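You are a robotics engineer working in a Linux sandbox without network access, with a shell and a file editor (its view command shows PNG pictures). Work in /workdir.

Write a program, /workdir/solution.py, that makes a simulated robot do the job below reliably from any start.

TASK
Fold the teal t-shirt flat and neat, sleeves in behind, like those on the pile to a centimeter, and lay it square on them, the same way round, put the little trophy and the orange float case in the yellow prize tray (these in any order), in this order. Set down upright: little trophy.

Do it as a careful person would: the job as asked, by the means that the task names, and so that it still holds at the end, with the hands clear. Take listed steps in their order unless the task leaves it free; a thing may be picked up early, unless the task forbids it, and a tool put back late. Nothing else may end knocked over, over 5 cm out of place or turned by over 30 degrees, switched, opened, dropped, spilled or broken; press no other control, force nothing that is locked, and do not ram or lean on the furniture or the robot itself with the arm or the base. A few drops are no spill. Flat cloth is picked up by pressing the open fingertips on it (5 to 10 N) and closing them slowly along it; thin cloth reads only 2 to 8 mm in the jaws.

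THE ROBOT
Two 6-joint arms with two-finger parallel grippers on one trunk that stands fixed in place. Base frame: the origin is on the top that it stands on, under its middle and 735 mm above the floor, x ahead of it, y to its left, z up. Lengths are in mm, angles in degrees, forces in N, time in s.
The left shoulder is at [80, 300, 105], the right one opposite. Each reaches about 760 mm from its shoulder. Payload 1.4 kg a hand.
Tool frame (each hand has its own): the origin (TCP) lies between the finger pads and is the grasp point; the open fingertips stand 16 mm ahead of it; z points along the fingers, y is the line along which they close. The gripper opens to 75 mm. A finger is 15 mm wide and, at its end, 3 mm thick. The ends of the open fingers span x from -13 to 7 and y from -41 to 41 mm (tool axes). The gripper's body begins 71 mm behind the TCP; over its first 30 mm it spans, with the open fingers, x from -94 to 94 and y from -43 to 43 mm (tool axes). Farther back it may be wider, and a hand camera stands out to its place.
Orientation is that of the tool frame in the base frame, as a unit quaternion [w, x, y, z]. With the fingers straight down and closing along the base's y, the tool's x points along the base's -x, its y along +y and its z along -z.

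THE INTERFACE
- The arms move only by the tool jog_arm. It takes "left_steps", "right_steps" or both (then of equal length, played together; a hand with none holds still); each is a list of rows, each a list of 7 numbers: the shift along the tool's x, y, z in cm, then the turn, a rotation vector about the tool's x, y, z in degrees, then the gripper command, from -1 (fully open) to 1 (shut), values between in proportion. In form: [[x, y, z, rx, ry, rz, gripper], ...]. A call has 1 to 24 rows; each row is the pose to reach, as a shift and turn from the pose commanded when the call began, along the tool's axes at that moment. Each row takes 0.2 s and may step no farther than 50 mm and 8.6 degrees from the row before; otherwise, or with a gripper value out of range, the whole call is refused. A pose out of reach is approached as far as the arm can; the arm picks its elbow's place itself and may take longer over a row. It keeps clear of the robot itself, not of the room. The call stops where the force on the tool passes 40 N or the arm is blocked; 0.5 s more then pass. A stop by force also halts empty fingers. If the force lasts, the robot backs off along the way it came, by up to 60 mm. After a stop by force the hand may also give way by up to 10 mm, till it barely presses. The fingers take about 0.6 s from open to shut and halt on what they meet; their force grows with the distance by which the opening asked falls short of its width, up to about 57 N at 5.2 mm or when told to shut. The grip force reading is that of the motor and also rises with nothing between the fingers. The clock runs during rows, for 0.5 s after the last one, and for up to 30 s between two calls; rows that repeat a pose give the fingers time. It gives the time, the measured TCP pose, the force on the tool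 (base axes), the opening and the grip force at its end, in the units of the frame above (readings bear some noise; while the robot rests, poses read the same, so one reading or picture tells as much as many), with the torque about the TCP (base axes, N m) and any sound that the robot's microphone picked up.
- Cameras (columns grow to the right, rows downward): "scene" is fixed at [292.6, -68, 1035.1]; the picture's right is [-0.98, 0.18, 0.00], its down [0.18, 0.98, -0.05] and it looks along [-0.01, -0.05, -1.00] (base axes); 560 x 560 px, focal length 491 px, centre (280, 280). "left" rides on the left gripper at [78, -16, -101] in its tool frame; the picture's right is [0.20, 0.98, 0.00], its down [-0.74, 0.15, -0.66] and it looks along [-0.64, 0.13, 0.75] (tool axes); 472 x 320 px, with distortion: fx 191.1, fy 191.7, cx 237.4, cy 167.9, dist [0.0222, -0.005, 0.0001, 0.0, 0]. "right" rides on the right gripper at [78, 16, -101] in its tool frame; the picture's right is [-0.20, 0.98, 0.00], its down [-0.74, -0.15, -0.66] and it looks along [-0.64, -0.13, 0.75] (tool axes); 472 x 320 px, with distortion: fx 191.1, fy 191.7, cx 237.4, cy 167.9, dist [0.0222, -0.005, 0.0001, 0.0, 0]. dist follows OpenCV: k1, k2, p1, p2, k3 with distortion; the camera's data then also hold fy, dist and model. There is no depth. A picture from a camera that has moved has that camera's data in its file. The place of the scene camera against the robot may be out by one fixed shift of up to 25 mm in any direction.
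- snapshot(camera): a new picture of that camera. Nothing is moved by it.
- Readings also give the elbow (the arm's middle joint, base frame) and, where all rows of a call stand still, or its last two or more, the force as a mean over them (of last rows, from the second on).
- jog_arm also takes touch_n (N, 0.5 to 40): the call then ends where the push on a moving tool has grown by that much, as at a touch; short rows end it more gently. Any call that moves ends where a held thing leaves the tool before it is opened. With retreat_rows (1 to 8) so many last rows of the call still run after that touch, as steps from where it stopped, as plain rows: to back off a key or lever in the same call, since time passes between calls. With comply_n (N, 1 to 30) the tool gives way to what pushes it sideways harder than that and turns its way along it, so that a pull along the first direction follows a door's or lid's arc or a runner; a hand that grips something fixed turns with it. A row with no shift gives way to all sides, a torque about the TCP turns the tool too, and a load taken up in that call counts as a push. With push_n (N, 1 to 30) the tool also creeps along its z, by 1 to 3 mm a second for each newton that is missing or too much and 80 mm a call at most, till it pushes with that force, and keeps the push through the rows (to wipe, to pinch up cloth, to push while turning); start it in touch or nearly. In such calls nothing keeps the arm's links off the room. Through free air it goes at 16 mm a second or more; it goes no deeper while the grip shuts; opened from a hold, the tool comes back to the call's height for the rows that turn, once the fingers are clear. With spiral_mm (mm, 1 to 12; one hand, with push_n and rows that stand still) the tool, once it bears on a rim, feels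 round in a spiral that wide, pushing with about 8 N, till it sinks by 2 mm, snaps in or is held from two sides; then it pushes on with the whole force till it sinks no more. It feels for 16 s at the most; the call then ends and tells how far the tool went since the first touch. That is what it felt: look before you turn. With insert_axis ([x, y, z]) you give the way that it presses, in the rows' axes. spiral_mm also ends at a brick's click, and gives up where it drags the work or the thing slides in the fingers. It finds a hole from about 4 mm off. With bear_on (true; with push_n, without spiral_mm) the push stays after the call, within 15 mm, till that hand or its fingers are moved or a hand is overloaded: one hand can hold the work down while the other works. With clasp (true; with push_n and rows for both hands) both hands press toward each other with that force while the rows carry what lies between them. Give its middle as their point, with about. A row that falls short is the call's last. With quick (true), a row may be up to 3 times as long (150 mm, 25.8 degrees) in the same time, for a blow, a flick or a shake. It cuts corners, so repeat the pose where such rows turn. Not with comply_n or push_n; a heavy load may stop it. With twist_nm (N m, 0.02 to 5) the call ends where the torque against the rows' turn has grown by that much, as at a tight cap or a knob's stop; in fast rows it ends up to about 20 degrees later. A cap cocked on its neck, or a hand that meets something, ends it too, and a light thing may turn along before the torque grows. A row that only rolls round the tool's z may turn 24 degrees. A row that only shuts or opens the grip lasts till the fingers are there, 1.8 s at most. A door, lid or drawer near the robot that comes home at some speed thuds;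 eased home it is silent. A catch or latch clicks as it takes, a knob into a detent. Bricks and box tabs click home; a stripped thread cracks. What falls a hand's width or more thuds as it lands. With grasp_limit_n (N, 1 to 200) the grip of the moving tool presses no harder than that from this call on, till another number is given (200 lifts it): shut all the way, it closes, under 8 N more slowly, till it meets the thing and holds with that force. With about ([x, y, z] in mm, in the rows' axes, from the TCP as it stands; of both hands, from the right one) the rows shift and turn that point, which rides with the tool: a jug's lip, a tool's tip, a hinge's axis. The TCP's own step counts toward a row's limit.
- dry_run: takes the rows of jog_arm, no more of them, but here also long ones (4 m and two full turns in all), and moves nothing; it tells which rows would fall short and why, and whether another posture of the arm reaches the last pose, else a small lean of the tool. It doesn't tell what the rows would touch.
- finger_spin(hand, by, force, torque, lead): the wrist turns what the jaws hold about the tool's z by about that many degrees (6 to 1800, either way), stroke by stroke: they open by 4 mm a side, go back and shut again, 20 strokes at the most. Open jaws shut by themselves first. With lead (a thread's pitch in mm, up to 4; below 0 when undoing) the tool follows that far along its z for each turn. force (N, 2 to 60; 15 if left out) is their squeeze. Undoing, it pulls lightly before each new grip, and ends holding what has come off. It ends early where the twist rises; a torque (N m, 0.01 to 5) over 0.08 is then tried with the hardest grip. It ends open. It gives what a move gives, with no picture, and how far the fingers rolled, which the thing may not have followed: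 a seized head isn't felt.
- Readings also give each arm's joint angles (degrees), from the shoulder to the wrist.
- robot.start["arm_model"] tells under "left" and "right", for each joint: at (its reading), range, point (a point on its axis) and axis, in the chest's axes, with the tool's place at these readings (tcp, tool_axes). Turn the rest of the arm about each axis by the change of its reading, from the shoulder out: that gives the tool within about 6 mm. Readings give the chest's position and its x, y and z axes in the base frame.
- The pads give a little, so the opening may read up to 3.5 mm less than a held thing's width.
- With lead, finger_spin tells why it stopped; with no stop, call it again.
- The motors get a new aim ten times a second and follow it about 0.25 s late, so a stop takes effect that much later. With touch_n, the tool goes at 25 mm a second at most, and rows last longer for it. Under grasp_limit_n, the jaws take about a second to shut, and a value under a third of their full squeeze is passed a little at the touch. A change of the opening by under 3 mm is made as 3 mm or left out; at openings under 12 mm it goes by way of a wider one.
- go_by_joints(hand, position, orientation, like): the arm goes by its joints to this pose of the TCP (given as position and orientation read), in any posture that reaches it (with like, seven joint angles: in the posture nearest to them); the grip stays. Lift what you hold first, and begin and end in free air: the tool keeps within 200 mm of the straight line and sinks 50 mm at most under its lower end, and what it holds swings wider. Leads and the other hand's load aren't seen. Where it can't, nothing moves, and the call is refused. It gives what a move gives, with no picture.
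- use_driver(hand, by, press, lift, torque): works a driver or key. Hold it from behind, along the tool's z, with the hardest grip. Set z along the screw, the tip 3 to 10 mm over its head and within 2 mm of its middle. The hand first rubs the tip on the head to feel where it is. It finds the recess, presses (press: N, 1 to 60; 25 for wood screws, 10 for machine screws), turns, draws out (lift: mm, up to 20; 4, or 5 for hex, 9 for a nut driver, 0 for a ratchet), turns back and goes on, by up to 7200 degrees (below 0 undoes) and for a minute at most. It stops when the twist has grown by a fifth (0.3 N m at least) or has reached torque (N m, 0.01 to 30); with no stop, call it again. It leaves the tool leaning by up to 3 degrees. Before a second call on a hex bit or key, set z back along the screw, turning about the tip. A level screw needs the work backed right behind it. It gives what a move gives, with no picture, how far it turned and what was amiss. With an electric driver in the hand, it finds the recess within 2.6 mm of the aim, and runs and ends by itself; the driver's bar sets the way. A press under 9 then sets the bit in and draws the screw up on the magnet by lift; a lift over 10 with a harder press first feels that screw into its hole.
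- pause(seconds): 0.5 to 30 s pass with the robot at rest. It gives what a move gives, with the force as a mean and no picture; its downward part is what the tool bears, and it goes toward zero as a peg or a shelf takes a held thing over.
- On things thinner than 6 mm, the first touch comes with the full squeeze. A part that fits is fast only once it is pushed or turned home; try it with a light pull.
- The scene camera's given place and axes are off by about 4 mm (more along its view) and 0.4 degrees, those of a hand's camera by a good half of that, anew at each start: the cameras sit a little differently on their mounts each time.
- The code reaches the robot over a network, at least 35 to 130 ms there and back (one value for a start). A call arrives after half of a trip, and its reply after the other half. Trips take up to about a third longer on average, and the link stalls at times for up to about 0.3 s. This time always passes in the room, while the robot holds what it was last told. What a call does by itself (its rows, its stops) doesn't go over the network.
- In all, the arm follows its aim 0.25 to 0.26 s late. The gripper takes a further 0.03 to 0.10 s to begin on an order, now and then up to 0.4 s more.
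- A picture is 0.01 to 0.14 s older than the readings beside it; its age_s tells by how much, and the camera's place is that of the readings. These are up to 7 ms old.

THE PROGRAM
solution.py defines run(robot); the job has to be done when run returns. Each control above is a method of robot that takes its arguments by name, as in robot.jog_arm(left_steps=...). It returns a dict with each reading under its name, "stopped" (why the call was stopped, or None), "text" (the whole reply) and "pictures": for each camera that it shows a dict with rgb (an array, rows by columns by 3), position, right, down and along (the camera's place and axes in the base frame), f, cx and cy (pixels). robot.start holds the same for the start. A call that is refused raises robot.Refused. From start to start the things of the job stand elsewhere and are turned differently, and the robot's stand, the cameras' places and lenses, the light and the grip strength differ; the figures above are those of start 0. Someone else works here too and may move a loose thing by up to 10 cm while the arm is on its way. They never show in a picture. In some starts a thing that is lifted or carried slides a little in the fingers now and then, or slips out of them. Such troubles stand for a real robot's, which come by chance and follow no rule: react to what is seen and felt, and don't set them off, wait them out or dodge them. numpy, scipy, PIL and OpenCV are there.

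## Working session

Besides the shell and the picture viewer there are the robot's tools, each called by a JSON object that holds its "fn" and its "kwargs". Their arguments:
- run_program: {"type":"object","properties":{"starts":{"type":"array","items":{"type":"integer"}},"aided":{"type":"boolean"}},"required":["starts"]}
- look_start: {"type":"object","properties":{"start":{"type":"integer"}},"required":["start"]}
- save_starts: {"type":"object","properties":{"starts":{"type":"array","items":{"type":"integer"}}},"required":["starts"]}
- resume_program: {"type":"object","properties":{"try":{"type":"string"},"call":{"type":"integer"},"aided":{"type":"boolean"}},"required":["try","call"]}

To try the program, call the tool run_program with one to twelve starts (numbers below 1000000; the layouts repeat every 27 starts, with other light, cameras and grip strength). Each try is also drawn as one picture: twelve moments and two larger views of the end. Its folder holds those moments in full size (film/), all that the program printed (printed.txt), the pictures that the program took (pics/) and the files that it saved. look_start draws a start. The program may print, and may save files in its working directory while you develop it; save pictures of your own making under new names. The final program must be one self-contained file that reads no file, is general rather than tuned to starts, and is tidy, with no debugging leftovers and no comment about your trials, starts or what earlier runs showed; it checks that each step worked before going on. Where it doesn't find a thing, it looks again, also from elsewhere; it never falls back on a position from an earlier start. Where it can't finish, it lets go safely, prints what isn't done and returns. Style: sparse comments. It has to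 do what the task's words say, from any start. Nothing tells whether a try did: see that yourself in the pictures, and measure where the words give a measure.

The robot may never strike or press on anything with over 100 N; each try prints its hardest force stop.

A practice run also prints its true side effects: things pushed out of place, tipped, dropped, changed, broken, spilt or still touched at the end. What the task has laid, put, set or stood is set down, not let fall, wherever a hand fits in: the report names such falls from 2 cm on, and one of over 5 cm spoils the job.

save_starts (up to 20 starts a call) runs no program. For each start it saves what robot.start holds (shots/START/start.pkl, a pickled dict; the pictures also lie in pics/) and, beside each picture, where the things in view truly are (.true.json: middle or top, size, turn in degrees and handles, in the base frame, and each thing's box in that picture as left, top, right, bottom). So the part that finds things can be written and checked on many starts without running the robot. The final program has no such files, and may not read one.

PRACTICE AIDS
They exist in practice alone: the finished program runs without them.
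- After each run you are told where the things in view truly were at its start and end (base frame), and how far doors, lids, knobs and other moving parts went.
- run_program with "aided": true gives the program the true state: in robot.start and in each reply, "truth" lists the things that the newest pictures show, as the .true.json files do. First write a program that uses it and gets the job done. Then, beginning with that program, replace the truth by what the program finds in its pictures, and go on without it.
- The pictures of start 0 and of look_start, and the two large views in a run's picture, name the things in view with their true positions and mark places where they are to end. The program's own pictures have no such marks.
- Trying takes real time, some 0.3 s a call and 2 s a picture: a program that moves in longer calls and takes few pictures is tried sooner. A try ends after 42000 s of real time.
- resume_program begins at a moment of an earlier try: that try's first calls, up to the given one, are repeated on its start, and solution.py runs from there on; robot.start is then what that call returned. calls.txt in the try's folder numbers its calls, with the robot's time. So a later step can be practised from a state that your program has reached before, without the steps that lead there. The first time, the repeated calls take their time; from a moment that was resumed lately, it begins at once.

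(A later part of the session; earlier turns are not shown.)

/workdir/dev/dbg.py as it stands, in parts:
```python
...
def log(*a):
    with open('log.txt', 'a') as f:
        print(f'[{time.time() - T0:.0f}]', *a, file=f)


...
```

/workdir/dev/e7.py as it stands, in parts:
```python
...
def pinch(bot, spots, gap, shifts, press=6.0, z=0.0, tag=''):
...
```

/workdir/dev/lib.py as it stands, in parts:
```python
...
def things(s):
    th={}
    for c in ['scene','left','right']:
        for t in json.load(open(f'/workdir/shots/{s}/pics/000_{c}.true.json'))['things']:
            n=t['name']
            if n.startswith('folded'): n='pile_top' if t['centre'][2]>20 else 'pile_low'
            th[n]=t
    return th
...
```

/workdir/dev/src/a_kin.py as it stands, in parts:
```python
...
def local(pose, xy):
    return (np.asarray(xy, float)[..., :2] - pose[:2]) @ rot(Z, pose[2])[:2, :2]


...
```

```bash
cd /workdir; cat dev/src/a_kin.py dev/src/c_bot.py
```

```text
import copy
from collections import namedtuple

import cv2
import numpy as np
from scipy.ndimage import map_coordinates
from scipy.optimize import least_squares
from scipy.spatial.transform import Rotation

X, Y, Z = np.eye(3)
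FINGERS_DOWN = np.diag([-1.0, 1.0, -1.0])
TIP = np.array([0.0, 0.0, 16.0])


class Trouble(Exception):
    """A step that could not be done."""


def rot(axis, deg):
    x, y, z = axis
    K = np.array([[0, -z, y], [z, 0, -x], [-y, x, 0]])
    a = np.radians(deg)
    return np.eye(3) + np.sin(a) * K + (1 - np.cos(a)) * K @ K


def turn(vector):
    angle = np.linalg.norm(vector)
    return rot(vector / angle, angle) if angle > 1e-9 else np.eye(3)


def turn_vector(R):
    return np.degrees(Rotation.from_matrix(R).as_rotvec())


def tool_axes(heading, tilt=0.0, roll=0.0):
    """Fingers down, rolled about the vertical, then leaning by `tilt` toward `heading`."""
    return rot(Z, heading) @ rot(Y, -tilt) @ rot(Z, roll) @ FINGERS_DOWN


def from_quat(q):
    return Rotation.from_quat([q[1], q[2], q[3], q[0]]).as_matrix()


def to_quat(R):
    x, y, z, w = Rotation.from_matrix(R).as_quat()
    return [float(w), float(x), float(y), float(z)]


def bearing(v):
    return float(np.degrees(np.arctan2(v[1], v[0])))


def wrapped(deg, period=360.0):
    return (deg + period / 2) % period - period / 2


def with_z(xy, z):
    xy = np.asarray(xy, float)[..., :2]
    return np.concatenate([xy, np.full(xy.shape[:-1] + (1,), z)], -1)


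def placed(pose, uv):
    """Points of a flat thing's own frame in the base frame; pose is (x, y, yaw)."""
    return np.asarray(uv, float) @ rot(Z, pose[2])[:2, :2].T + pose[:2]


def local(pose, xy):
    return (np.asarray(xy, float)[..., :2] - pose[:2]) @ rot(Z, pose[2])[:2, :2]


class Arm:
    """One arm's kinematics, and how far its true hand and camera lie from their readings."""

    JOINTS = [0, 1, 3, 4, 5, 6]
    STIFFNESS = np.array([80, 80, 80, 20, 15, 15])
    MASSES = [1.47, 0.98, 0.47, 0.4, 0.7]
    # Spread of the errors: joint offsets, sag per N m, the arm's stand, the camera's mount.
    SPREAD = np.r_[1, 1, 1.2, 3, 3, 3, 0.01, 0.08, 0.1, 0.25, 0.25, 0.3, [2.5] * 3, [0.35] * 3, [2.0] * 3, [0.25] * 3]
    USUAL = np.r_[[0] * 7, 0.03, 0.03, 0.4, 0.5, [0] * 13]

    def __init__(self, start, name):
        model, chest = start['arm_model'][name], np.array(start['chest position'])
        self.name = name
        self.side = 1 if name == 'left' else -1
        self.at = np.array(model['at'])[self.JOINTS]
        self.range = np.array(model['range'])[self.JOINTS]
        self.points = np.array(model['point'])[self.JOINTS] + chest
        axes = np.array(model['axis'])[self.JOINTS]
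        self.axes = axes / np.linalg.norm(axes, axis=1)[:, None]
        self.tcp = np.array(model['tcp']) + chest
        self.R = Rotation.from_matrix(np.array(model['tool_axes']).T).as_matrix()
        self.base = self.points[0, :2]
        self.errors = self.USUAL.copy()

    def forward(self, q):
        R, t = np.eye(3), np.zeros(3)
        points, axes = [], []
        for p, a, d in zip(self.points, self.axes, q - self.at):
            points.append(R @ p + t)
            axes.append(R @ a)
            Q = rot(a, d)
            t = R @ (p - Q @ p) + t
            R = R @ Q
        return R @ self.tcp + t, R @ self.R, np.array(points), np.array(axes)

    def inverse(self, p, R, q=None, margin=0.0):
        """Joint angles for a TCP pose, and whether they reach it."""
        if q is None:
            heading = bearing(p[:2] - self.base)
            roll = wrapped(bearing(R[:2, 1]) - 90 - heading)
            q = np.array([heading * self.axes[0, 2], 45, 75, 50, 90, np.clip(roll, -110, 110)])
        for _ in range(50):
            pc, Rc, points, axes = self.forward(q)
            miss = np.r_[p - pc, 3.5 * turn_vector(R @ Rc.T)]
            if np.linalg.norm(miss) < 0.1:
                return q, True
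            J = np.vstack([np.radians(np.cross(axes, pc - points).T), 3.5 * axes.T])
            step = J.T @ np.linalg.solve(J @ J.T + 0.02 * np.eye(6), miss)
            step *= min(1, 20 / np.abs(step).max())
            moved = np.clip(q + step, self.range[:, 0] + margin, self.range[:, 1] - margin)
            if np.abs(moved - q).max() < 0.003:
                break
            q = moved
        return q, False

    def error_basis(self, q, point):
        """How each error shifts (mm) and turns (degrees) a point that rides on the tool."""
        tcp, R, points, axes = self.forward(q)
        centres = np.array([(points[1] + points[2]) / 2, (points[2] + points[3]) / 2, points[4], points[5],
                            tcp - R @ [35, 0, 95]])
        weights = np.outer(self.MASSES, [0, 0, -9.81e-3])
        torque = np.array([np.cross(centres[k:] - points[j], weights[k:]).sum(0) @ axes[j]
                           for j, k in enumerate([0, 0, 1, 2, 3, 4])])
        J = np.vstack([np.radians(np.cross(axes, point - points).T), axes.T])
        stand = np.eye(6)
        stand[:3, 3:] = np.radians(np.cross(np.eye(3), point - points[0]).T)
        return np.hstack([J, J * torque, stand, np.kron(np.eye(2), R)])

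    def tool_error(self, q, tcp):
        return self.error_basis(q, tcp)[:, :18] @ self.errors[:18]

    def command_for(self, tip, R, q=None, margin=2.0, press=0.0):
        """The pose to ask for, and its joint angles, so that the fingertips truly get to (tip, R) and press down there."""
        true = tip - R @ TIP
        q, _ = self.inverse(true, R, q)
        e = self.tool_error(q, true)
        p, Rc = true - e[:3], turn(-e[3:]) @ R
        q, reached = self.inverse(p, Rc, q, margin)
        if reached and press:
            _, _, points, axes = self.forward(q)
            q = q - np.degrees(press * np.cross(axes, tip - points)[:, 2] / 1000 / self.STIFFNESS)
            q = np.clip(q, self.range[:, 0] + 0.5, self.range[:, 1] - 0.5)
            p, Rc, _, _ = self.forward(q)
        return (p, Rc, q) if reached else None

    def reaches(self, tip, R, margin=4.0, bend=52.0):
        """A nearly straight elbow follows badly, so it has to keep some bend."""
        asked = self.command_for(np.asarray(tip, float), R, margin=margin)
        return asked is not None and asked[2][2] >= bend


class Aim(namedtuple('Aim', 'tip R gap press')):
    """Where the fingertips are to be, the tool's axes, the opening and the downward push."""

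    def but(self, **changes):
        return self._replace(**changes)

    def shifted(self, by, **changes):
        return self._replace(tip=self.tip + by, **changes)

    def toward(self, other, share):
        tip, gap, press = (a + (b - a) * share for a, b in zip((self.tip, self.gap, self.press), (other.tip, other.gap, other.press)))
        return Aim(tip, turn(turn_vector(other.R @ self.R.T) * share) @ self.R, gap, press)

    def rows_to(self, other, step):
        return max(1, int(np.ceil(max(np.linalg.norm(other.tip - self.tip) / step, np.linalg.norm(turn_vector(other.R @ self.R.T)) / 6.5))))


def tilted(arm, tip, R, deg):
    outward = with_z(tip[:2] - arm.base, 0)
    return rot(np.cross(outward / np.linalg.norm(outward), Z), deg) @ R


def within_reach(arm, tip, R, margin=3.0):
    """The axes R, leaning outward as little as it takes to reach `tip`."""
    if arm.reaches(tip, R, margin):
        return R
    for high in range(6, 67, 6):
        if arm.reaches(tip, tilted(arm, tip, R, high), margin):
            low = high - 6
            for _ in range(4):
                middle = (low + high) / 2
                low, high = (low, middle) if arm.reaches(tip, tilted(arm, tip, R, middle), margin) else (middle, high)
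            return tilted(arm, tip, R, high)
    raise Trouble(f'the {arm.name} hand cannot reach {np.round(tip)}')


def upright(arm, tip, closing=None, roll=0.0, tilt=0.0):
    """The most upright axes that reach `tip`; `closing` is the bearing along which the fingers close."""
    heading = bearing(tip[:2] - arm.base)
    if closing is not None:
        roll = wrapped(closing - 90 - heading, 180)
    return within_reach(arm, tip, tool_axes(heading, tilt, roll), 4.0)


class Bot:
    """The robot, moved by where its fingertips truly are to go."""

    def __init__(self, robot):
        self.robot = robot
        self.read = robot.start
        self.left, self.right = Arm(robot.start, 'left'), Arm(robot.start, 'right')
        self.arms = self.left, self.right
        self.scene_error = np.zeros(6)
        for arm in self.arms:
            self.adopt(arm, 75.0)

    def joints(self, arm):
        return np.array(self.read[arm.name + '_joint angles'])[Arm.JOINTS]

    def opening(self, arm):
        return self.read[arm.name + '_finger_gap']

    def reading(self, arm):
        return np.array(self.read[arm.name + '_position']), from_quat(self.read[arm.name + '_orientation'])

    def where(self, arm):
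        p, R = self.reading(arm)
        e = arm.tool_error(self.joints(arm), p)
        R = turn(e[3:]) @ R
        return p + e[:3] + R @ TIP, R

    def adopt(self, arm, gap):
        arm.asked = (*self.reading(arm), self.joints(arm))
        arm.aim, arm.trim = Aim(*self.where(arm), gap, 0.0), np.zeros(3)

    def travel(self, arm, tip, R):
        """A move through free air; it also sets the commanded pose anew."""
        tip = np.asarray(tip, float)
        R = within_reach(arm, tip, R)
        asked = arm.command_for(tip, R)
        like = np.zeros(7)
        like[Arm.JOINTS] = asked[2]
        self.read = self.robot.go_by_joints(hand=arm.name, position=asked[0].tolist(), orientation=to_quat(asked[1]), like=like.tolist())
        arm.asked, arm.aim, arm.trim = asked, Aim(tip, R, arm.aim.gap, 0.0), np.zeros(3)
        self.check([arm])

    def move(self, ways, step=40.0, **options):
        """Takes one arm or both through their lists of aims, in step."""
        plans = {arm: [] for arm in ways}
        last = {arm: arm.aim for arm in ways}
        for aims in zip(*ways.values()):
            count = max(last[arm].rows_to(aim, step) for arm, aim in zip(ways, aims))
            for arm, aim in zip(ways, aims):
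                for k in range(1, count + 1):
                    row = last[arm].toward(aim, k / count)
                    tip = row.tip + arm.trim
                    q = plans[arm][-1][0][2] if plans[arm] else arm.asked[2]
                    asked = arm.command_for(tip, within_reach(arm, tip, row.R), q, 1.0, row.press)
                    if asked is None:
                        raise Trouble(f'the {arm.name} hand cannot reach {np.round(tip)}')
                    plans[arm].append((asked, row))
                last[arm] = aim
        count = min(len(plan) for plan in plans.values())
        for part in np.array_split(np.arange(count), -(-count // 24)):
            for arm, plan in plans.items():
                p0, R0, _ = arm.asked
                options[arm.name + '_steps'] = [
                    [*(R0.T @ (p - p0) / 10).tolist(), *turn_vector(R0.T @ R).tolist(), float(np.clip(1 - row.gap / 37.5, -1, 1))]
                    for (p, R, _), row in (plan[k] for k in part)]
            self.read = self.robot.jog_arm(**options)
            for arm, plan in plans.items():
                arm.asked, arm.aim = plan[part[-1]]
            self.check(plans)

    def check(self, arms):
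        if self.read['stopped'] or 'out of reach' in self.read['text']:
            for arm in arms:
                self.adopt(arm, arm.aim.gap)
            raise Trouble('a move was cut short: ' + (self.read['stopped'] or 'out of reach'))

    def trim(self, arms):
        """Takes up the sideways lag of the joints for the coming moves, and tells how large it was."""
        worst = 0.0
        for arm in arms:
            miss = with_z(self.where(arm)[0] - arm.aim.tip, 0)
            arm.trim = arm.trim - 0.8 * miss
            worst = max(worst, np.linalg.norm(miss))
        return worst

    def park(self, arm):
        self.travel(arm, [185, 485 * arm.side, 205], tool_axes(55 * arm.side, 30))

    def snapshot(self, camera):
        return View(self.robot.snapshot(camera=camera)['pictures'][camera])

    def scene(self):
        return self.snapshot('scene').moved(self.scene_error)

    def raw_look(self, arm):
        view = self.snapshot(arm.name)
        view.free[235:] = 0
        return view

    def look(self, arm):
        view = self.raw_look(arm)
        return view.moved(arm.error_basis(self.joints(arm), view.pos) @ arm.errors)


def calibrate(bot):
    """Learns the errors of the cameras and arms from the open shirt, and gives its pose."""
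    for arm in bot.arms:
        bot.park(arm)
    bot.scene_error, shirt = calibrate_scene(bot.scene())
    for arm in bot.arms:
        shots = []
        for u, v, z, tilt, roll in [(170, 190, 95, 0, 0), (150, 150, 75, 0, -50), (130, 60, 70, 0, 0), (110, 0, 60, 0, 60),
                                    (130, -40, 60, 10, -50), (200, 80, 120, 15, 0), (270, 20, 50, 20, -30),
                                    (260, 110, 50, 0, 40), (330, 130, 70, 30, 0), (230, 170, 95, 5, -20)]:
            tip = with_z(placed(shirt, [u, v * arm.side]), z)
            R = upright(arm, tip, roll=roll * arm.side, tilt=tilt)
            if R[2, 2] < -0.75:
                bot.travel(arm, tip, R)
                shots.append((bot.raw_look(arm), bot.joints(arm)))
        bot.park(arm)
        if calibrate_arm(arm, shots, shirt) < 120:
            raise Trouble(f'the {arm.name} camera saw too little of the t-shirt')
    return shirt
```

```bash
cd /workdir; cat dev/src/b_view.py dev/e7.py
```

```text
# Half of the open shirt's outline: (along from the neck, across from the middle).
HALF = np.array([(0, 0), (-1.5, 21), (-6.5, 40), (-16.5, 53.7), (-5.3, 65), (25, 140.6), (54, 198.5),
                 (87.3, 252.3), (97.5, 260.2), (187.3, 204.3), (169.5, 166.8), (436, 166.5)])
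OUTLINE = np.vstack([HALF, HALF[:0:-1] * [1, -1]])
PLATE_HOLES = np.array([(40, 210), (80, 210), (40, 250), (80, 250)], float)
CLOTH_Z = 2.0


class View:
    """A picture with its camera."""

    def __init__(self, pic):
        self.rgb = pic['rgb']
        self.pos = np.array(pic['position'], float)
        self.R = Rotation.from_matrix(np.array([pic['right'], pic['down'], pic['along']]).T).as_matrix()
        self.f = np.array([pic['f'], pic.get('fy', pic['f'])])
        self.c = np.array([pic['cx'], pic['cy']]) - 0.5
        self.k = pic['dist'][:2] if 'dist' in pic else (0.0, 0.0)
        f = self.rgb.astype(np.float32)
        self.light = f.max(-1)
        self.teal = (np.minimum(f[..., 1], 1.1 * f[..., 2]) - f[..., 0]) / (self.light + 12)
        self.free = np.ones(self.light.shape, np.float32)

    def moved(self, d):
        view = copy.copy(self)
        view.pos = self.pos + d[:3]
        view.R = turn(d[3:]) @ self.R
        return view

    def project(self, points):
        Q = (np.asarray(points, float) - self.pos) @ self.R
        xy = Q[..., :2] / np.maximum(Q[..., 2:], 1e-3)
        r2 = np.minimum((xy ** 2).sum(-1, keepdims=True), 4)
        return self.c + self.f * xy * (1 + self.k[0] * r2 + self.k[1] * r2 ** 2)

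    def rays(self, uv):
        xy = xd = (np.asarray(uv, float) - self.c) / self.f
        for _ in range(4):
            r2 = (xy ** 2).sum(-1, keepdims=True)
            xy = xd / (1 + self.k[0] * r2 + self.k[1] * r2 ** 2)
        return np.concatenate([xy, np.ones_like(xy[..., :1])], -1) @ self.R.T

    def ground(self, uv, z):
        d = self.rays(uv)
        return self.pos + d * ((z - self.pos[2]) / np.minimum(d[..., 2], -1e-3))[..., None]

    def sees(self, uv):
        h, w = self.light.shape
        inside = (uv[..., 0] > 2) & (uv[..., 0] < w - 3) & (uv[..., 1] > 2) & (uv[..., 1] < h - 3)
        return inside & (self.sample(self.free, uv) > 0.5)

    def sample(self, img, uv):
        return map_coordinates(img, [uv[..., 1], uv[..., 0]], order=1, mode='nearest')

    def top_view(self, img, xs, ys, z, pose=np.zeros(3)):
        grid = np.stack(np.meshgrid(xs, ys, indexing='ij'), -1)
        uv = self.project(with_z(placed(pose, grid), z)).astype(np.float32)
        return cv2.remap(img, uv[..., 0], uv[..., 1], cv2.INTER_LINEAR), self.sees(uv)


def edge_points(poly, step, skip=3.0):
    """Points along a polygon, and their outward normals."""
    following = np.roll(poly, -1, 0)
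    way = np.sign(np.sum(poly[:, 0] * following[:, 1] - poly[:, 1] * following[:, 0]))
    points, normals = [], []
    for a, b in zip(poly, following):
        length = np.linalg.norm(b - a)
        if length > 2 * skip + 1:
            d = (b - a) / length
            for s in np.linspace(skip, length - skip, max(2, int(length / step))):
                points.append(a + s * d)
                normals.append(way * np.array([d[1], -d[0]]))
    return np.array(points), np.array(normals)


def outline_at(pose, poly, step):
    points, normals = edge_points(poly, step)
    return placed(pose, points), placed(np.r_[0, 0, pose[2]], normals)


def find_edges(view, points, normals, z, reach):
    """Pixels where cloth gives way to bare table, searched along the normals."""
    s = np.linspace(-reach, reach, int(4 * reach) + 1)
    uv = view.project(with_z(points[:, None] + s[:, None] * normals[:, None], z))
    teal, light = view.sample(view.teal, uv), view.sample(view.light, uv)
    ok = view.sees(uv).all(1)
    found = np.zeros((len(points), 2))
    for i in np.flatnonzero(ok):
        t = teal[i]
        lo, hi = np.percentile(t, [10, 90])
        level = (hi + lo) / 2
        steps = np.flatnonzero((t[:-1] >= level) & (t[1:] < level))
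        ok[i] = hi > 0.22 and hi - lo > 0.2 and len(steps) > 0
        if ok[i]:
            k = steps[np.argmin(np.abs(s[steps]))]
            ok[i] = np.median(light[i, k + 1:]) > 0.62 * np.median(light[i, :k + 1])
            found[i] = uv[i, k] + (uv[i, k + 1] - uv[i, k]) * (t[k] - level) / (t[k] - t[k + 1])
    return found, ok


def find_holes(view):
    """The bolt holes of the arms' base plates: their true places and their pixels."""
    ring = cv2.circle(np.zeros((15, 15), np.uint8), (7, 7), 7, 1, 1)
    grey = view.rgb.mean(-1).astype(np.float32)
    true, seen = [], []
    for side in (1, -1):
        holes = PLATE_HOLES * [1, side]
        xs, ys = np.arange(-10, 131.0), side * 230 + np.arange(-70, 71.0)
        top, valid = view.top_view(grey, xs, ys, 0)
        top = np.log(top + 10)
        spot = cv2.GaussianBlur(top, (0, 0), 1.5) - cv2.dilate(cv2.GaussianBlur(top, (0, 0), 1.0), ring)
        spot[cv2.erode(valid.astype(np.uint8), np.ones((15, 15))) == 0] = 0
        near = np.clip(cv2.dilate(spot, np.ones((3, 3))), 0, 0.2)
        score = near[:-40, :-40] + near[40:, :-40] + near[:-40, 40:] + near[40:, 40:]
        i, j = np.unravel_index(np.argmax(score), score.shape)
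        for hole in holes if score[i, j] > 0.4 else []:
            a, b = i + int(hole[0] - 40), j + int(hole[1] - holes[:, 1].min())
            if min(a, b) >= 5 and max(a, b) <= 135 and near[a, b] > 0.08:
                patch = top[a - 5:a + 6, b - 5:b + 6]
                w = np.maximum(patch - (np.median(patch) + patch.max()) / 2, 0)
                xy = np.array([w.sum(1) @ xs[a - 5:a + 6], w.sum(0) @ ys[b - 5:b + 6]]) / w.sum()
                true.append(hole)
                seen.append(view.project(with_z(xy, 0)))
    return np.reshape(true, (-1, 2)), np.reshape(seen, (-1, 2))


def match_outline(views, poly, z, yaws, xs, ys):
    """The pose, to a few millimetres, at which a teal outline fits the pictures best."""
    res = xs[1] - xs[0]
    vote = np.zeros((len(xs), len(ys)), np.float32)
    for view in views:
        teal, seen = view.top_view(view.teal, xs, ys, z)
        light, _ = view.top_view(view.light, xs, ys, z)
        vote += np.where(teal > 0.25, 1.0, np.where(light > 70, -1.0, 0.0)) * seen
    half = int(np.linalg.norm(poly, axis=1).max() / res) + 5
    vote = np.pad(vote, half)
    best = -np.inf, None
    for yaw in yaws:
        corners = placed(np.array([0, 0, yaw]), poly) / res + half
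        mask = cv2.fillPoly(np.zeros((2 * half + 1,) * 2, np.uint8), [np.round(corners[:, ::-1]).astype(np.int32)], 1)
        rim = cv2.dilate(mask, np.ones((7, 7))) - mask
        score = cv2.matchTemplate(vote, mask.astype(np.float32) - rim, cv2.TM_CCORR) / mask.sum()
        i, j = np.unravel_index(np.argmax(score), score.shape)
        if score[i, j] > best[0]:
            best = score[i, j], np.array([xs[i], ys[j], yaw])
    return best


def calibrate_scene(view):
    """The scene camera's error and the open shirt's pose, from the plates' holes and the shirt's outline."""
    holes, hole_px = find_holes(view)
    score, pose = match_outline([view], OUTLINE, CLOTH_Z, range(-40, 41, 2), np.arange(0, 800, 4.0), np.arange(-520, 480, 4.0))
    if score < 0.5:
        raise Trouble('the open t-shirt was not found')
    x = np.r_[np.zeros(6), pose]
    for reach in (14, 7, 6):
        found, ok = find_edges(view.moved(x[:6]), *outline_at(x[6:], OUTLINE, 8), CLOTH_Z, reach)

        def misfit(x):
            moved = view.moved(x[:6])
            points, normals = outline_at(x[6:], OUTLINE, 8)
            edge = ((moved.ground(found[ok], CLOTH_Z)[:, :2] - points[ok]) * normals[ok]).sum(1)
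            return np.r_[edge / 1.5, (moved.ground(hole_px, 0)[:, :2] - holes).ravel() / 0.5, x[:3] / 14, x[3:6] / 0.35]

        x = least_squares(misfit, x, loss='soft_l1').x
    return x[:6], x[6:]


def edge_misfit(view, found, points, normals, z):
    """Pixels between found edge points and the edge as it should appear."""
    a = view.project(with_z(points, z))
    along = view.project(with_z(points + normals[:, ::-1] * [1, -1], z)) - a
    along /= np.linalg.norm(along, axis=1)[:, None] + 1e-9
    return (found - a)[:, 0] * along[:, 1] - (found - a)[:, 1] * along[:, 0]


def calibrate_arm(arm, shots, shirt):
    """Fits the arm's errors to its camera's pictures (view, joint angles) of the open shirt."""
    points, normals = outline_at(shirt, OUTLINE, 7)
    # Each picture may also be off by itself, as the joints stick and slip.
    own = np.r_[[0.8] * 3, [0.15] * 3]
    spread = np.r_[arm.SPREAD, np.tile(own, len(shots))]
    bases = [np.hstack([arm.error_basis(q, view.pos), np.kron(np.eye(len(shots))[i], np.eye(6))])
             for i, (view, q) in enumerate(shots)]
    usual = np.r_[arm.USUAL, np.zeros(6 * len(shots))]
    x = usual.copy()
    for reach in (32, 32, 24, 16, 10, 6, 5):
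        edges = [find_edges(view.moved(A @ x), points, normals, CLOTH_Z, reach) for (view, _), A in zip(shots, bases)]
        for _ in range(4):
            H, g, fitting = np.diag(spread ** -2.0), (usual - x) / spread ** 2, 0
            for (view, _), A, (found, ok) in zip(shots, bases, edges):
                miss = np.array([edge_misfit(view.moved(A @ x + d), found[ok], points[ok], normals[ok], CLOTH_Z)
                                 for d in np.vstack([np.zeros(6), 0.01 * np.eye(6)])])
                J = (miss[1:] - miss[0]).T / 0.01 @ A
                weight = 1.5 / (1 + (miss[0] * 6 / reach) ** 2)
                H += J.T @ (weight[:, None] * J)
                g -= J.T @ (weight * miss[0])
                fitting += np.sum(np.abs(miss[0]) < 1)
            x += np.linalg.solve(H, g)
    arm.errors = x[:len(arm.SPREAD)]
    return fitting


def edge_offsets(view, points, normals, z, reach):
    """How far the cloth's edge lies outside each point; NaN where it isn't seen."""
    found, ok = find_edges(view, points, normals, z, reach)
    return np.where(ok, ((view.ground(found, z)[:, :2] - points) * normals).sum(1), np.nan)


def fit_pose(views, pose, points, normals, z, reaches=(20, 12, 6, 5)):
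    """The pose at which edge points of a thing's own frame fit the pictures, and the share of them that do."""
    pose = np.array(pose, float)
    J = np.c_[normals, np.radians(points[:, 0] * normals[:, 1] - points[:, 1] * normals[:, 0])]
    for reach in reaches:
        at, out = placed(pose, points), placed(np.r_[0, 0, pose[2]], normals)
        off = np.array([edge_offsets(view, at, out, z, reach) for view in views])
        seen = np.isfinite(off)
        rows = np.nonzero(seen)[1]
        d = least_squares(lambda d: np.r_[J[rows] @ d - off[seen], 0.02 * d], np.zeros(3), loss='soft_l1').x
        pose = np.r_[placed(pose, d[:2]), pose[2] + d[2]]
    return pose, np.mean((np.abs(np.nan_to_num(off, nan=99) - J @ d) < 2.5).any(0))


def side_line(views, pose, us, v, z, reach=24):
    """The v of a lengthwise edge at each u, near the given v."""
    points = placed(pose, np.c_[us, np.full(len(us), v)])
    normals = np.tile(placed(np.r_[0, 0, pose[2]], [0, np.sign(v)]), (len(us), 1))
    return v + np.sign(v) * merged([edge_offsets(view, points, normals, z, reach) for view in views])


def end_line(views, pose, u, vs, way, z, reach=24):
    """The u of a crosswise edge at each v, near the given u; `way` is the side of the bare table."""
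    points = placed(pose, np.c_[np.full(len(vs), u), vs])
    normals = np.tile(placed(np.r_[0, 0, pose[2]], [way, 0]), (len(vs), 1))
    return u + way * merged([edge_offsets(view, points, normals, z, reach) for view in views])


def merged(rows):
    return np.ma.median(np.ma.masked_invalid(rows), axis=0).filled(np.nan)


def hover(bot, spots, gap, z=0.0):
    """spots: arm -> (xy, R)."""
    for arm, (xy, R) in spots.items():
        bot.travel(arm, with_z(xy, 65 + z), R)
    for height in (34, 22, 17):
        bot.move({arm: [Aim(with_z(xy, height + z), R, gap, 0)] for arm, (xy, R) in spots.items()})
        if bot.trim(spots) < 2 and height < 30:
            break


def touch_down(bot, arms, z=0.0):
    bot.move({arm: [arm.aim.but(tip=with_z(arm.aim.tip, z + 6)), arm.aim.but(tip=with_z(arm.aim.tip, z), press=2.5)] for arm in arms})
    for arm in arms:
        arm.aim = arm.aim.but(tip=with_z(arm.aim.tip, bot.where(arm)[0][2]))
    log('floors', np.array([arm.aim.tip[2] for arm in arms]))


def rise(bot, arms, dz=55):
    bot.move({arm: [arm.aim.shifted(2 * Z, press=0), arm.aim.shifted(18 * Z, press=0), arm.aim.shifted(dz * Z, press=0)] for arm in arms})


def slide(bot, shirt, goal, uvs, z=0.0, gap=30):
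    spots = {}
    for arm, uv in uvs.items():
        a, b = with_z(placed(shirt, uv), 0), with_z(placed(goal, uv), 0)
        far = max((a, b), key=lambda p: np.linalg.norm(p[:2] - arm.base))
        R = upright(arm, far + 20 * Z, roll=-0.6 * bearing(far[:2] - arm.base) if uv[0] < 150 else 0)
        spots[arm] = (a, R)
    hover(bot, spots, gap, z)
    touch_down(bot, spots, z)
    ways = {}
    for arm, uv in uvs.items():
        d = placed(goal, uv) - spots[arm][0][:2]
        ways[arm] = [arm.aim.but(press=3.5), arm.aim.shifted(with_z(d + 7 * d / (np.linalg.norm(d) + 3), 0), press=3.5)]
    bot.move(ways, step=20)
    rise(bot, uvs)
    for arm in uvs:
        bot.park(arm)


def pinch(bot, spots, gap, shifts, press=6.0, z=0.0, tag=''):
    hover(bot, spots, gap, z)
    touch_down(bot, spots, z)
    k = int(gap / 7)
    bot.move({arm: [arm.aim.shifted(with_z(shifts[arm], 0) * i / k, gap=gap * (1 - i / k), press=press) for i in [*range(k + 1), k]] for arm in spots})
    for arm in spots:
        peek(bot, arm, tag + 'shut')
    log('gaps', [bot.opening(a) for a in spots])
    if min(bot.opening(a) for a in spots) < 0.8:
        bot.move({arm: [arm.aim.but(gap=gap, press=0)] for arm in spots})
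        rise(bot, spots)
        return None
    return {arm: bot.where(arm)[0] for arm in spots}


EDGE, NORMAL = edge_points(OUTLINE, 6)


def track(view, guess, side):
    k = (EDGE[:, 1] * side > 20) | ((EDGE[:, 0] < 100) & (EDGE[:, 1] * side > -60))
    pose, ok = fit_pose([view], guess, EDGE[k], NORMAL[k], CLOTH_Z)
    log('track', pose, round(ok, 2))
    return pose if not FAKE else np.array(guess, float)


def flap(bot, arm, shirt, tag, line=102.0, high=0.8, hdepth=18.0, hgap=28, roll=100, sweep=25, tilt=41, press=6):
    s = arm.side
    other = bot.left if s < 0 else bot.right
    for attempt in range(3):
        W = lambda u, v: placed(shirt, [u, v * s])
        out_s = (W(97.5, 260.2) - W(97.5 + 4.5, 260.2 - 19.5)) / 20
        out_h = (W(1, 1) - W(0, 0)) / 2 ** 0.5
        S = W(97.5, 260.2) - out_s * 9
        H = W(436, 166.5) - out_h * (hdepth - 5)
        Rs = upright(arm, with_z(S, 20), closing=bearing(out_s))
        Rh = upright(other, with_z(H, 10), tilt=tilt)
        log('tilt', np.degrees(np.arccos(-Rh[2, 2])))
        held = pinch(bot, {other: (H, Rh), arm: (S, Rs)}, hgap, {arm: -out_s * hgap / 2, other: np.zeros(2)}, press + attempt, tag=tag)
        if held:
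            break
        hdepth += 4
    else:
        raise Trouble('no pinch')
    grips = {arm: local(shirt, S - out_s * hgap / 2) * [1, s], other: local(shirt, H) * [1, s]}
    start = {a: a.aim.but(press=0) for a in held}

    def at(a, t):
        u, v = grips[a]
        c = 0.7 * np.cos(np.pi * t) + 0.3 * (1 - 2 * t)
        p = with_z(placed(shirt, [u, s * (line + (v - line) * c)]), start[a].tip[2] + 2 + 9 * t + high * (v - line) * np.sin(np.pi * t))
        R0 = start[a].R
        if a is arm:
            R = tilted(a, p, rot(Z, -s * 26 * t) @ R0, 30 * min(1, t / 0.75))
        else:
            R = rot(R0[:, 2], s * roll * t) @ R0
        return Aim(p, R, 0, 0)
    bot.move({a: [at(a, k / 16) for k in range(9)] for a in held}, step=45)
    shirt = track(keep(bot.scene(), 'S_' + tag + 'top'), shirt, -s)
    bot.move({a: [at(a, k / 16) for k in range(9, 17)] for a in held}, step=45)
    if bot.trim(held) > 3:
        bot.move({a: [a.aim] for a in held})
    peek(bot, other, tag + 'over')
    d = with_z(W(0, -1) - W(0, 0), 0)
    bot.move({a: [a.aim.shifted(Z, gap=18), a.aim.shifted(2 * Z, gap=18), a.aim.shifted(sweep * d + 8 * Z, gap=18),
                  a.aim.shifted(sweep * d + 25 * Z, gap=18), a.aim.shifted(sweep * d + 60 * Z - (a is arm) * 50 * d, gap=18)] for a in held}, step=30)
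    for a in (arm, other):
        bot.park(a)
    view = keep(bot.scene(), 'S_' + tag)
    log('truth', true_shirt()['top_z'], true_shirt()['own_corners'])
    return view, shirt


def half(bot, shirt, tag, line=228.0, high=0.6, bite=22, u0=416, end_tilt=35):
    W = lambda u, v: placed(shirt, [u, v])
    gap = 32
    spots, shifts = {}, {}
    for arm in bot.arms:
        xy = W(u0, arm.side * (94.5 - bite + gap / 2))
        spots[arm] = (xy, upright(arm, with_z(xy, 20)))
        shifts[arm] = -spots[arm][1][:2, 1] * np.sign(spots[arm][1][1, 1]) * arm.side * gap / 4
    held = pinch(bot, spots, gap, shifts, z=3, tag=tag)
    if not held:
        raise Trouble('no pinch')
    start = {a: a.aim.but(press=0) for a in held}

    def at(a, t):
        u, v = local(shirt, start[a].tip)
        c = 0.7 * np.cos(np.pi * t) + 0.3 * (1 - 2 * t)
        p = with_z(W(line + (u - line) * c, v), start[a].tip[2] + 2 + 14 * t + high * (u - line) * np.sin(np.pi * t))
        R1 = tool_axes(-a.side * 35, end_tilt, a.side * 10)
        return start[a].toward(Aim(p, R1, 0, 0), t).but(tip=p, gap=0)
    bot.move({a: [at(a, k / 18) for k in range(10)] for a in held}, step=45)
    show(bot, tag + 'top')
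    bot.move({a: [at(a, k / 18) for k in range(10, 19)] for a in held}, step=45)
    for a in held:
        peek(bot, a, tag + 'over')
    bot.move({a: [a.aim.shifted(Z, gap=24), a.aim.shifted(2 * Z, gap=24), a.aim.shifted(-15 * X + 15 * Z, gap=24), a.aim.shifted(-15 * X + 60 * Z, gap=24)] for a in held}, step=30)
    for a in held:
        bot.park(a)
    show(bot, tag)


FAKE = os.environ.get('FAKE')
FLAPS = dict(A=dict(), B=dict(roll=0, hdepth=14, hgap=22), C=dict(sweep=0), D=dict(roll=100, hdepth=14, hgap=22, sweep=0, high=0.6),
             E=dict(roll=50, sweep=0, high=0.95), F=dict(roll=-60, sweep=0))


def run(robot):
    bot = Bot(robot)
    var = variant(robot)
    shirt = calibrate(bot)
    save_cal(bot)
    try:
        s = 1 if shirt[1] < -35 else -1
        goal = np.array([80, -55 * s, 0])
        slide(bot, shirt, goal, {bot.left: (50, 125), bot.right: (50, -125)})
        shirt = track(bot.scene(), goal, s)
        for k, v in enumerate(var):
            arm, other = (bot.left, bot.right) if s > 0 else (bot.right, bot.left)
            if k:
                goal = np.array([80, -55 * s, 0])
                slide(bot, shirt, goal, {other: (70, -60 * s), arm: (330, -60 * s)}, z=4)
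                shirt = track(bot.scene(), goal, s)
            log('variant', v, shirt)
            view, shirt = flap(bot, arm, shirt, v, **FLAPS[v])
            if not k:
                shirt = track(view, shirt, -s)
            for q in (s, -s)[:k + 1]:
                log('side', side_line([view], shirt, np.arange(20, 430, 50), 94 * q, 5))
            s = -s
        goal = np.array([125, 0, 0])
        slide(bot, shirt, goal, {arm: (350, 60 * arm.side) for arm in bot.arms}, z=4)
        view = keep(bot.scene(), 'S_strip')
        pts, nrm = edge_points(np.array([(100, 94.5), (430, 94.5), (430, -94.5), (100, -94.5)]), 8)
        k = pts[:, 0] > 101
        collar = (np.abs(EDGE[:, 1]) < 75) & (EDGE[:, 0] < 50)
        shirt, ok = fit_pose([view], goal, np.vstack([pts[k], EDGE[collar]]), np.vstack([nrm[k], NORMAL[collar]]), 3)
        log('strip', shirt, ok)
        half(bot, shirt if not FAKE else goal, 'half')
    except Trouble as e:
        log(e)
```

```bash
cd /workdir; cat dev/dbg.py dev/build.py dev/fake.py dev/vw.py dev/lib.py
```

```text
import json, os, pickle, time
np.set_printoptions(precision=1, suppress=True, linewidth=200)
T0 = time.time()
LAST = {}


def log(*a):
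    with open('log.txt', 'a') as f:
        print(f'[{time.time() - T0:.0f}]', *a, file=f)


_check = Bot.check
def check(self, arms):
    for arm in arms:
        tip, R = self.where(arm)
        log(f" t={self.read['t']:.1f} {arm.name[0]} aim={arm.aim[0]} d={tip - arm.aim[0]} dr={turn_vector(R @ arm.aim.R.T)} F={np.array(self.read[arm.name + '_ft_force'])} gap={self.opening(arm)} gf={self.read[arm.name + '_gripper_force']}", self.read['stopped'] or '')
        with open('joints.txt', 'a') as f:
            print(json.dumps([arm.name, arm.asked[2].tolist(), self.joints(arm).tolist(), self.read[arm.name + '_ft_force'], tip.tolist(), arm.aim[0].tolist(), self.read[arm.name + '_moment']]), file=f)
    if self.read['stopped'] or 'reach' in self.read['text'] or 'short' in self.read['text']:
        log([l for l in self.read['text'].split('\n') if 'reach' in l or 'stop' in l or 'short' in l])
    _check(self, arms)
Bot.check = check


def snapshot(self, camera):
    r = self.robot.snapshot(camera=camera)
    LAST['truth'] = r.get('truth', [])
    LAST['n'] = LAST.get('n', 0) + 1
    return View(r['pictures'][camera])
Bot.snapshot = snapshot


def keep(view, tag):
    LAST['k'] = LAST.get('k', 0) + 1
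    os.makedirs('v', exist_ok=True)
    name = f"v/{LAST['k']:02d}_{tag}"
    cv2.imwrite(name + '.png', view.rgb[:, :, ::-1])
    pickle.dump(dict(pos=view.pos, R=view.R, f=view.f, c=view.c, k=view.k, truth=LAST.get('truth')), open(name + '.pkl', 'wb'))
    log('pic', name)
    return view


def true_shirt():
    return [t for t in LAST['truth'] if t['name'] == 'teal t-shirt'][0]


def show(bot, tag):
    keep(bot.scene(), 'S_' + tag)
    try:
        t = true_shirt()
        log(tag, {k: t[k] for k in t if k not in ('name', 'box', 'corners')})
    except IndexError:
        pass


def peek(bot, arm, tag):
    keep(bot.look(arm), arm.name[0] + '_' + tag)


def true_frame(side):
    t = true_shirt()
    k = 0 if side > 0 else 1
    seen = np.array([t['neck'], t['own_corners'][k], t['own_corners'][3 - k]])[:, :2]
    model = np.array([(0, 0), (434, 166.5 * side), (88, 252 * side)])
    return least_squares(lambda x: (placed(x, model) - seen).ravel(), np.r_[seen[0], 0]).x


def variant(robot):
    return VAR[round(float(robot.start['pictures']['scene']['f']), 1)]


def save_cal(bot):
    pickle.dump((bot.scene_error, bot.left.errors, bot.right.errors), open('cal.pkl', 'wb'))
    log('cal', bot.scene_error, bot.left.errors, bot.right.errors)
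import sys, pickle, glob
# build.py [experiment.py] start:variant ...
table={}
for a in sys.argv[2:]:
    s,v=a.split(':')
    st=pickle.load(open(f'/workdir/shots/{s}/start.pkl','rb'))
    k=round(float(st['pictures']['scene']['f']),1); assert k not in table
    table[k]=v
src=''.join(open(f).read() for f in sorted(glob.glob('/workdir/dev/src/*.py')))
if len(sys.argv)>1: src+=open('/workdir/dev/dbg.py').read()+f'\nVAR={table}\n'+open(sys.argv[1]).read()
compile(src,'solution.py','exec')
open('/workdir/solution.py','w').write(src)
# runs solution.py against a kinematic stand-in (pictures are rendered teal outlines) to catch plain bugs
import sys,os; exec(open('/workdir/dev/lib.py').read())
os.environ['FAKE']='1'
class Refused(Exception): pass
class Fake:
    Refused=Refused
    def __init__(s,n):
        s.start=start(n); s.th=things(n); s.pose=true_pose(s.th['teal t-shirt']); s.r=dict(s.start); s.arm={h:Arm(s.start,h) for h in('left','right')}
        s.cmd={h:(np.array(s.r[h+'_position']),from_quat(s.r[h+'_orientation'])) for h in s.arm}; s.c0=dict(s.cmd); s.r['stopped']=None; s.r['text']=''; s.calls=0
    def set(s,h,p,R,g=None):
        s.cmd[h]=(p,R); p=p.copy(); p[2]=max(p[2],-R[2,2]*16)
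        q,ok=s.arm[h].inverse(p,R,np.array(s.r[h+'_joint angles'])[Arm.JOINTS])
        if not ok: q,ok=s.arm[h].inverse(p,R)
        if not ok: print('FAKE: unreachable',h,p)
        a=np.zeros(7); a[Arm.JOINTS]=q; s.r=dict(s.r); s.r.update({h+'_position':p.tolist(),h+'_orientation':to_quat(R),h+'_joint angles':a.tolist()})
        if g is not None: s.r[h+'_finger_gap']=max(3,37.5*(1-g))
    def go_by_joints(s,hand,position,orientation,like=None):
        s.calls+=1; s.r['t']+=1.2; s.set(hand,np.array(position),from_quat(orientation)); return s.r
    def jog_arm(s,**kw):
        s.calls+=1
        for h in s.arm:
            rows=kw.get(h+'_steps')
            if not rows: continue
            assert 1<=len(rows)<=24; p0,R0=s.cmd[h]; pp,Rp=p0,R0; k=3 if kw.get('quick') else 1
            for r in rows:
                p,R=p0+R0@np.array(r[:3])*10,R0@turn(np.array(r[3:6]))
                if np.linalg.norm(p-pp)>50*k or np.linalg.norm(turn_vector(R@Rp.T))>8.6*k: raise Refused(f'step {np.linalg.norm(p-pp)} {np.linalg.norm(turn_vector(R@Rp.T))}')
                pp,Rp=p,R; s.set(h,p,R,r[6])
            s.r['t']+=.2*len(rows)+.5
        return s.r
    def pause(s,seconds): return s.r
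    def snapshot(s,camera):
        pic=dict(s.start['pictures'][camera])
        if camera!='scene':
            p0,R0=s.c0[camera]; p,R=np.array(s.r[camera+'_position']),from_quat(s.r[camera+'_orientation']); Q=R@R0.T
            pic['position']=p+Q@(np.array(pic['position'])-p0)
            for k in('right','down','along'): pic[k]=Q@np.array(pic[k])
            v=View(pic); h,w=v.light.shape; uv=np.stack(np.meshgrid(np.arange(w),np.arange(h)),-1)
            g=local(s.pose,v.ground(uv,2)).astype(np.float32)
            m=np.full((1200,1200,3),150,np.uint8); cv2.fillPoly(m,[np.round((OUTLINE+600)*16).astype(np.int32)],(50,130,135),cv2.LINE_AA,4)
            pic['rgb']=cv2.remap(m,g[...,0]+600,g[...,1]+600,cv2.INTER_LINEAR,borderMode=cv2.BORDER_REPLICATE)
        return dict(pictures={camera:pic},truth=list(s.th.values()))
if __name__=='__main__':
    for n in sys.argv[1:]:
        os.makedirs('/tmp/fake',exist_ok=True); os.chdir('/tmp/fake'); os.system('rm -rf log.txt v')
        g={}; exec(open('/workdir/solution.py').read(),g); f=Fake(int(n)); g['run'](f)
        print(n,'calls',f.calls,'t',round(f.r['t'])); os.system("grep -v ' t=\\|pic \\|centre' log.txt | cut -c1-150")
# vw.py x0,x1,y0,y1,res,z COLS files(v/*.png)  -> dev/o.png ; scene pictures are drawn from above
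exec(open('/workdir/dev/lib.py').read())
def loadv(f):
    d=pickle.load(open(f[:-4]+'.pkl','rb'))
    v=View(dict(rgb=cv2.imread(f)[:,:,::-1].copy(),position=d['pos'],right=d['R'][:,0],down=d['R'][:,1],along=d['R'][:,2],f=d['f'][0],fy=d['f'][1],cx=d['c'][0]+.5,cy=d['c'][1]+.5,dist=d['k']))
    v.truth=d['truth']
    if '_S_' not in f: v.free[235:]=0
    return v
def ortho(v,x0,x1,y0,y1,res,z=2):
    im=v.top_view(v.rgb,np.arange(x1,x0,-res),np.arange(y1,y0,-res),z)[0][:,:,::-1].copy()
    for x in range(int(np.ceil(x0/50))*50,int(x1),50):
        for y in range(int(np.ceil(y0/50))*50,int(y1),50):
            im[int((x1-x)/res),int((y1-y)/res)]=(0,0,255) if x%100==0 and y%100==0 else (255,255,255)
    for x in range(int(np.ceil(x0/100))*100,int(x1),100): cv2.putText(im,str(x),(0,int((x1-x)/res)+4),0,0.35,(0,0,255))
    for y in range(int(np.ceil(y0/100))*100,int(y1),100): cv2.putText(im,str(y),(int((y1-y)/res)-10,im.shape[0]-3),0,0.35,(0,0,255))
    return im
def sheet(ims,cols,out='/workdir/dev/o.png'):
    h=max(i.shape[0] for i in ims); w=max(i.shape[1] for i in ims)
    ims=[cv2.copyMakeBorder(i,0,h-i.shape[0],0,w-i.shape[1],0) for i in ims]
    while len(ims)%cols: ims.append(np.zeros_like(ims[0]))
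    cv2.imwrite(out,np.vstack([np.hstack(ims[i:i+cols]) for i in range(0,len(ims),cols)]))
def label(im,f):
    cv2.putText(im,f.split('/')[-3].split('_')[1]+' '+os.path.basename(f)[:-4],(28,12),0,0.42,(0,255,255),1); return im
if __name__=='__main__' and len(sys.argv)>3:
    a=[float(x) for x in sys.argv[1].split(',')]; ims=[]
    for f in [f for f in sys.argv[3:] if f.endswith("png")]:
        if '_S_' in f: im=ortho(loadv(f),*a)
        else: im=cv2.imread(f)[0:230,105:385].copy()
        ims.append(label(im,f))
    sheet(ims,int(sys.argv[2]))
import pickle, json, glob, os, sys, time
for _f in sorted(glob.glob('/workdir/dev/src/*.py')): exec(open(_f).read())
np.set_printoptions(precision=1,suppress=True,linewidth=200)
def start(s): return pickle.load(open(f'/workdir/shots/{s}/start.pkl','rb'))
def things(s):
    th={}
    for c in ['scene','left','right']:
        for t in json.load(open(f'/workdir/shots/{s}/pics/000_{c}.true.json'))['things']:
            n=t['name']
            if n.startswith('folded'): n='pile_top' if t['centre'][2]>20 else 'pile_low'
            th[n]=t
    return th
def true_pose(t):
    c=np.array(t['own_corners'])[:,:2]; n=np.array(t['neck'])[:2]
    u=(c[0]+c[1])/2-n; v=(c[3]-c[2])+(c[0]-c[1]); 
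    d=u/np.linalg.norm(u)+2*np.array([v[1],-v[0]])/np.linalg.norm(v)
    yaw=np.degrees(np.arctan2(d[1],d[0]))
    m=(c.sum(0)+n)/5-rot([0,0,1],yaw)[:2,:2]@[(434*2+88*2)/5,0]
    return np.r_[m,yaw]
def loadpic(path):
    p=json.load(open(path.replace('.png','.json')))
    p['rgb']=cv2.imread(path)[:,:,::-1].copy()
    return p
```

View /workdir/start0/pics/000_scene.png

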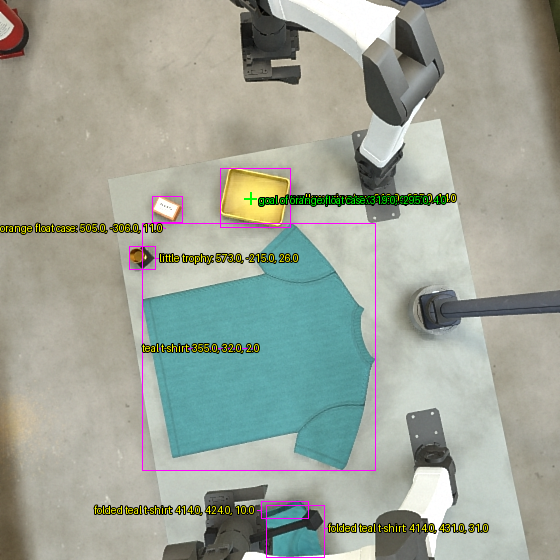

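```bash
cd /workdir; python3 - <<'E'
exec(open('dev/lib.py').read())
th=things(0)
for k,t in th.items(): print(k, json.dumps(t)[:900])
E
```

```text
teal t-shirt {"name": "teal t-shirt", "centre": [355.0, 32.0, 2.0], "corners": [[582.0, 204.0, 2.0], [234.0, 281.0, 3.0], [246.0, -223.0, 3.0], [590.0, -129.0, 2.0]], "top_z": 9.0, "own_corners": [[582.0, 204.0, 2.0], [590.0, -129.0, 2.0], [246.0, -223.0, 3.0], [234.0, 281.0, 3.0]], "lies_open": 1.0, "neck": [152.0, 27.0, 2.0], "box": [481, 211, 489, 221]}
little trophy {"name": "little trophy", "centre": [573.0, -215.0, 26.0], "size": [34.0, 34.0, 52.0], "yaw": 122.0, "tilt": 0, "foot_top_z": [0.0, 52.0], "box": [422, 216, 467, 251]}
derby tray {"name": "derby tray", "top": [319.0, -295.0, 4.0], "size": [94.0, 124.0], "yaw": 68.0}
orange float case {"name": "orange float case", "centre": [505.0, -306.0, 11.0], "size": [50.0, 34.0, 22.0], "yaw": 144.0, "tilt": 0, "foot_top_z": [0.0, 22.0], "box": [385, 204, 416, 229]}
pile_top {"name": "folded teal t-shirt", "centre": [414.0, 431.0, 31.0], "size": [189.0, 229.0, 21.0], "yaw": 97.0, "tilt": 0, "foot_top_z": [21.0, 42.0]}
pile_low {"name": "folded teal t-shirt", "centre": [414.0, 424.0, 10.0], "size": [189.0, 229.0, 21.0], "yaw": 94.0, "tilt": 0, "foot_top_z": [-2.0, 22.0]}
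yellow prize tray {"name": "yellow prize tray", "centre": [319.0, -295.0, 14.0], "size": [100.0, 130.0, 28.0], "yaw": 68.0, "tilt": 0, "foot_top_z": [0.0, 28.0], "box": [369, 76, 489, 182]}
spoon case {"name": "spoon case", "centre": [392.0, 607.0, 8.0], "size": [52.0, 30.0, 16.0], "yaw": 82.0, "tilt": 0, "foot_top_z": [0.0, 16.0]}
jig case {"name": "jig case", "centre": [482.0, 610.0, 8.0], "size": [52.0, 34.0, 16.0], "yaw": 96.0, "tilt": 0, "foot_top_z": [0.0, 16.0]}
flat box left side {"name": "flat box left side", "centre": [399.0, 691.0, 2.0], "moves": "turns", "axis": [-1.0, 0.0, 0.0], "pivot": [399.0, 714.0, 2.0], "now": 0.0, "shut_open": [90.0, 0.0]}
flat box left front ear {"name": "flat box left front ear", "centre": [495.0, 691.0, 2.0], "handles": [[518.0, 700.0, 2.0]], "moves": "turns", "axis": [0.0, -1.0, 0.0], "pivot": [467.0, 690.0, 2.0], "now": -0.0, "shut_open": [90.0, 0.0]}
```

```bash
cd /workdir; python3 - <<'E'
s=open('dev/e7.py').read()
s=s.replace("roll=100, sweep=25, tilt=41, press=6):","roll=80, sweep=25, tilt=41, press=6, edge=0):")
s=s.replace("""        log('tilt', np.degrees(np.arccos(-Rh[2, 2])))
        held = pinch(bot, {other: (H, Rh), arm: (S, Rs)}, hgap, {arm: -out_s * hgap / 2, other: np.zeros(2)}, press + attempt, tag=tag)
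""","""        log('tilt', np.degrees(np.arccos(-Rh[2, 2])))
        shift = np.zeros(2)
        if edge:
            c = Rh[:2, 1] * np.sign(Rh[1, 1]) * s
            H = W(436 - edge, 166.5 - hdepth) + c * hgap / 2
            shift = -c * hgap / 2
        held = pinch(bot, {other: (H, Rh), arm: (S, Rs)}, hgap, {arm: -out_s * hgap / 2, other: shift}, press + attempt, tag=tag)
""")
s=s.replace("other: local(shirt, H) * [1, s]}","other: local(shirt, H + shift) * [1, s]}")
s=s.replace("""FLAPS = dict(A=dict(), B=dict(roll=0, hdepth=14, hgap=22), C=dict(sweep=0), D=dict(roll=100, hdepth=14, hgap=22, sweep=0, high=0.6),
             E=dict(roll=50, sweep=0, high=0.95), F=dict(roll=-60, sweep=0))""","""FLAPS = dict(A=dict(), B=dict(roll=0, hdepth=14, hgap=22), C=dict(sweep=0), D=dict(roll=80, hdepth=14, hgap=22, sweep=0, high=0.6),
             E=dict(roll=40, sweep=0, high=0.95), F=dict(roll=-60, sweep=0), G=dict(edge=12, hdepth=16, hgap=32, roll=0, sweep=0), H=dict(edge=12, hdepth=16, hgap=32, roll=60, sweep=20))""")
open('dev/e7.py','w').write(s)
E
python3 dev/build.py dev/e7.py 5:AG 21:CH 17:EB 23:GF 3:HD 14:GA; python3 dev/fake.py 5 21 17 23 3 14 2>&1 | grep -i "calls\|reach\|error\|Trace\|line"
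```

```text
5 calls 84 t 149
21 calls 84 t 150
17 calls 84 t 148
23 calls 84 t 150
3 calls 84 t 150
14 calls 84 t 150
```

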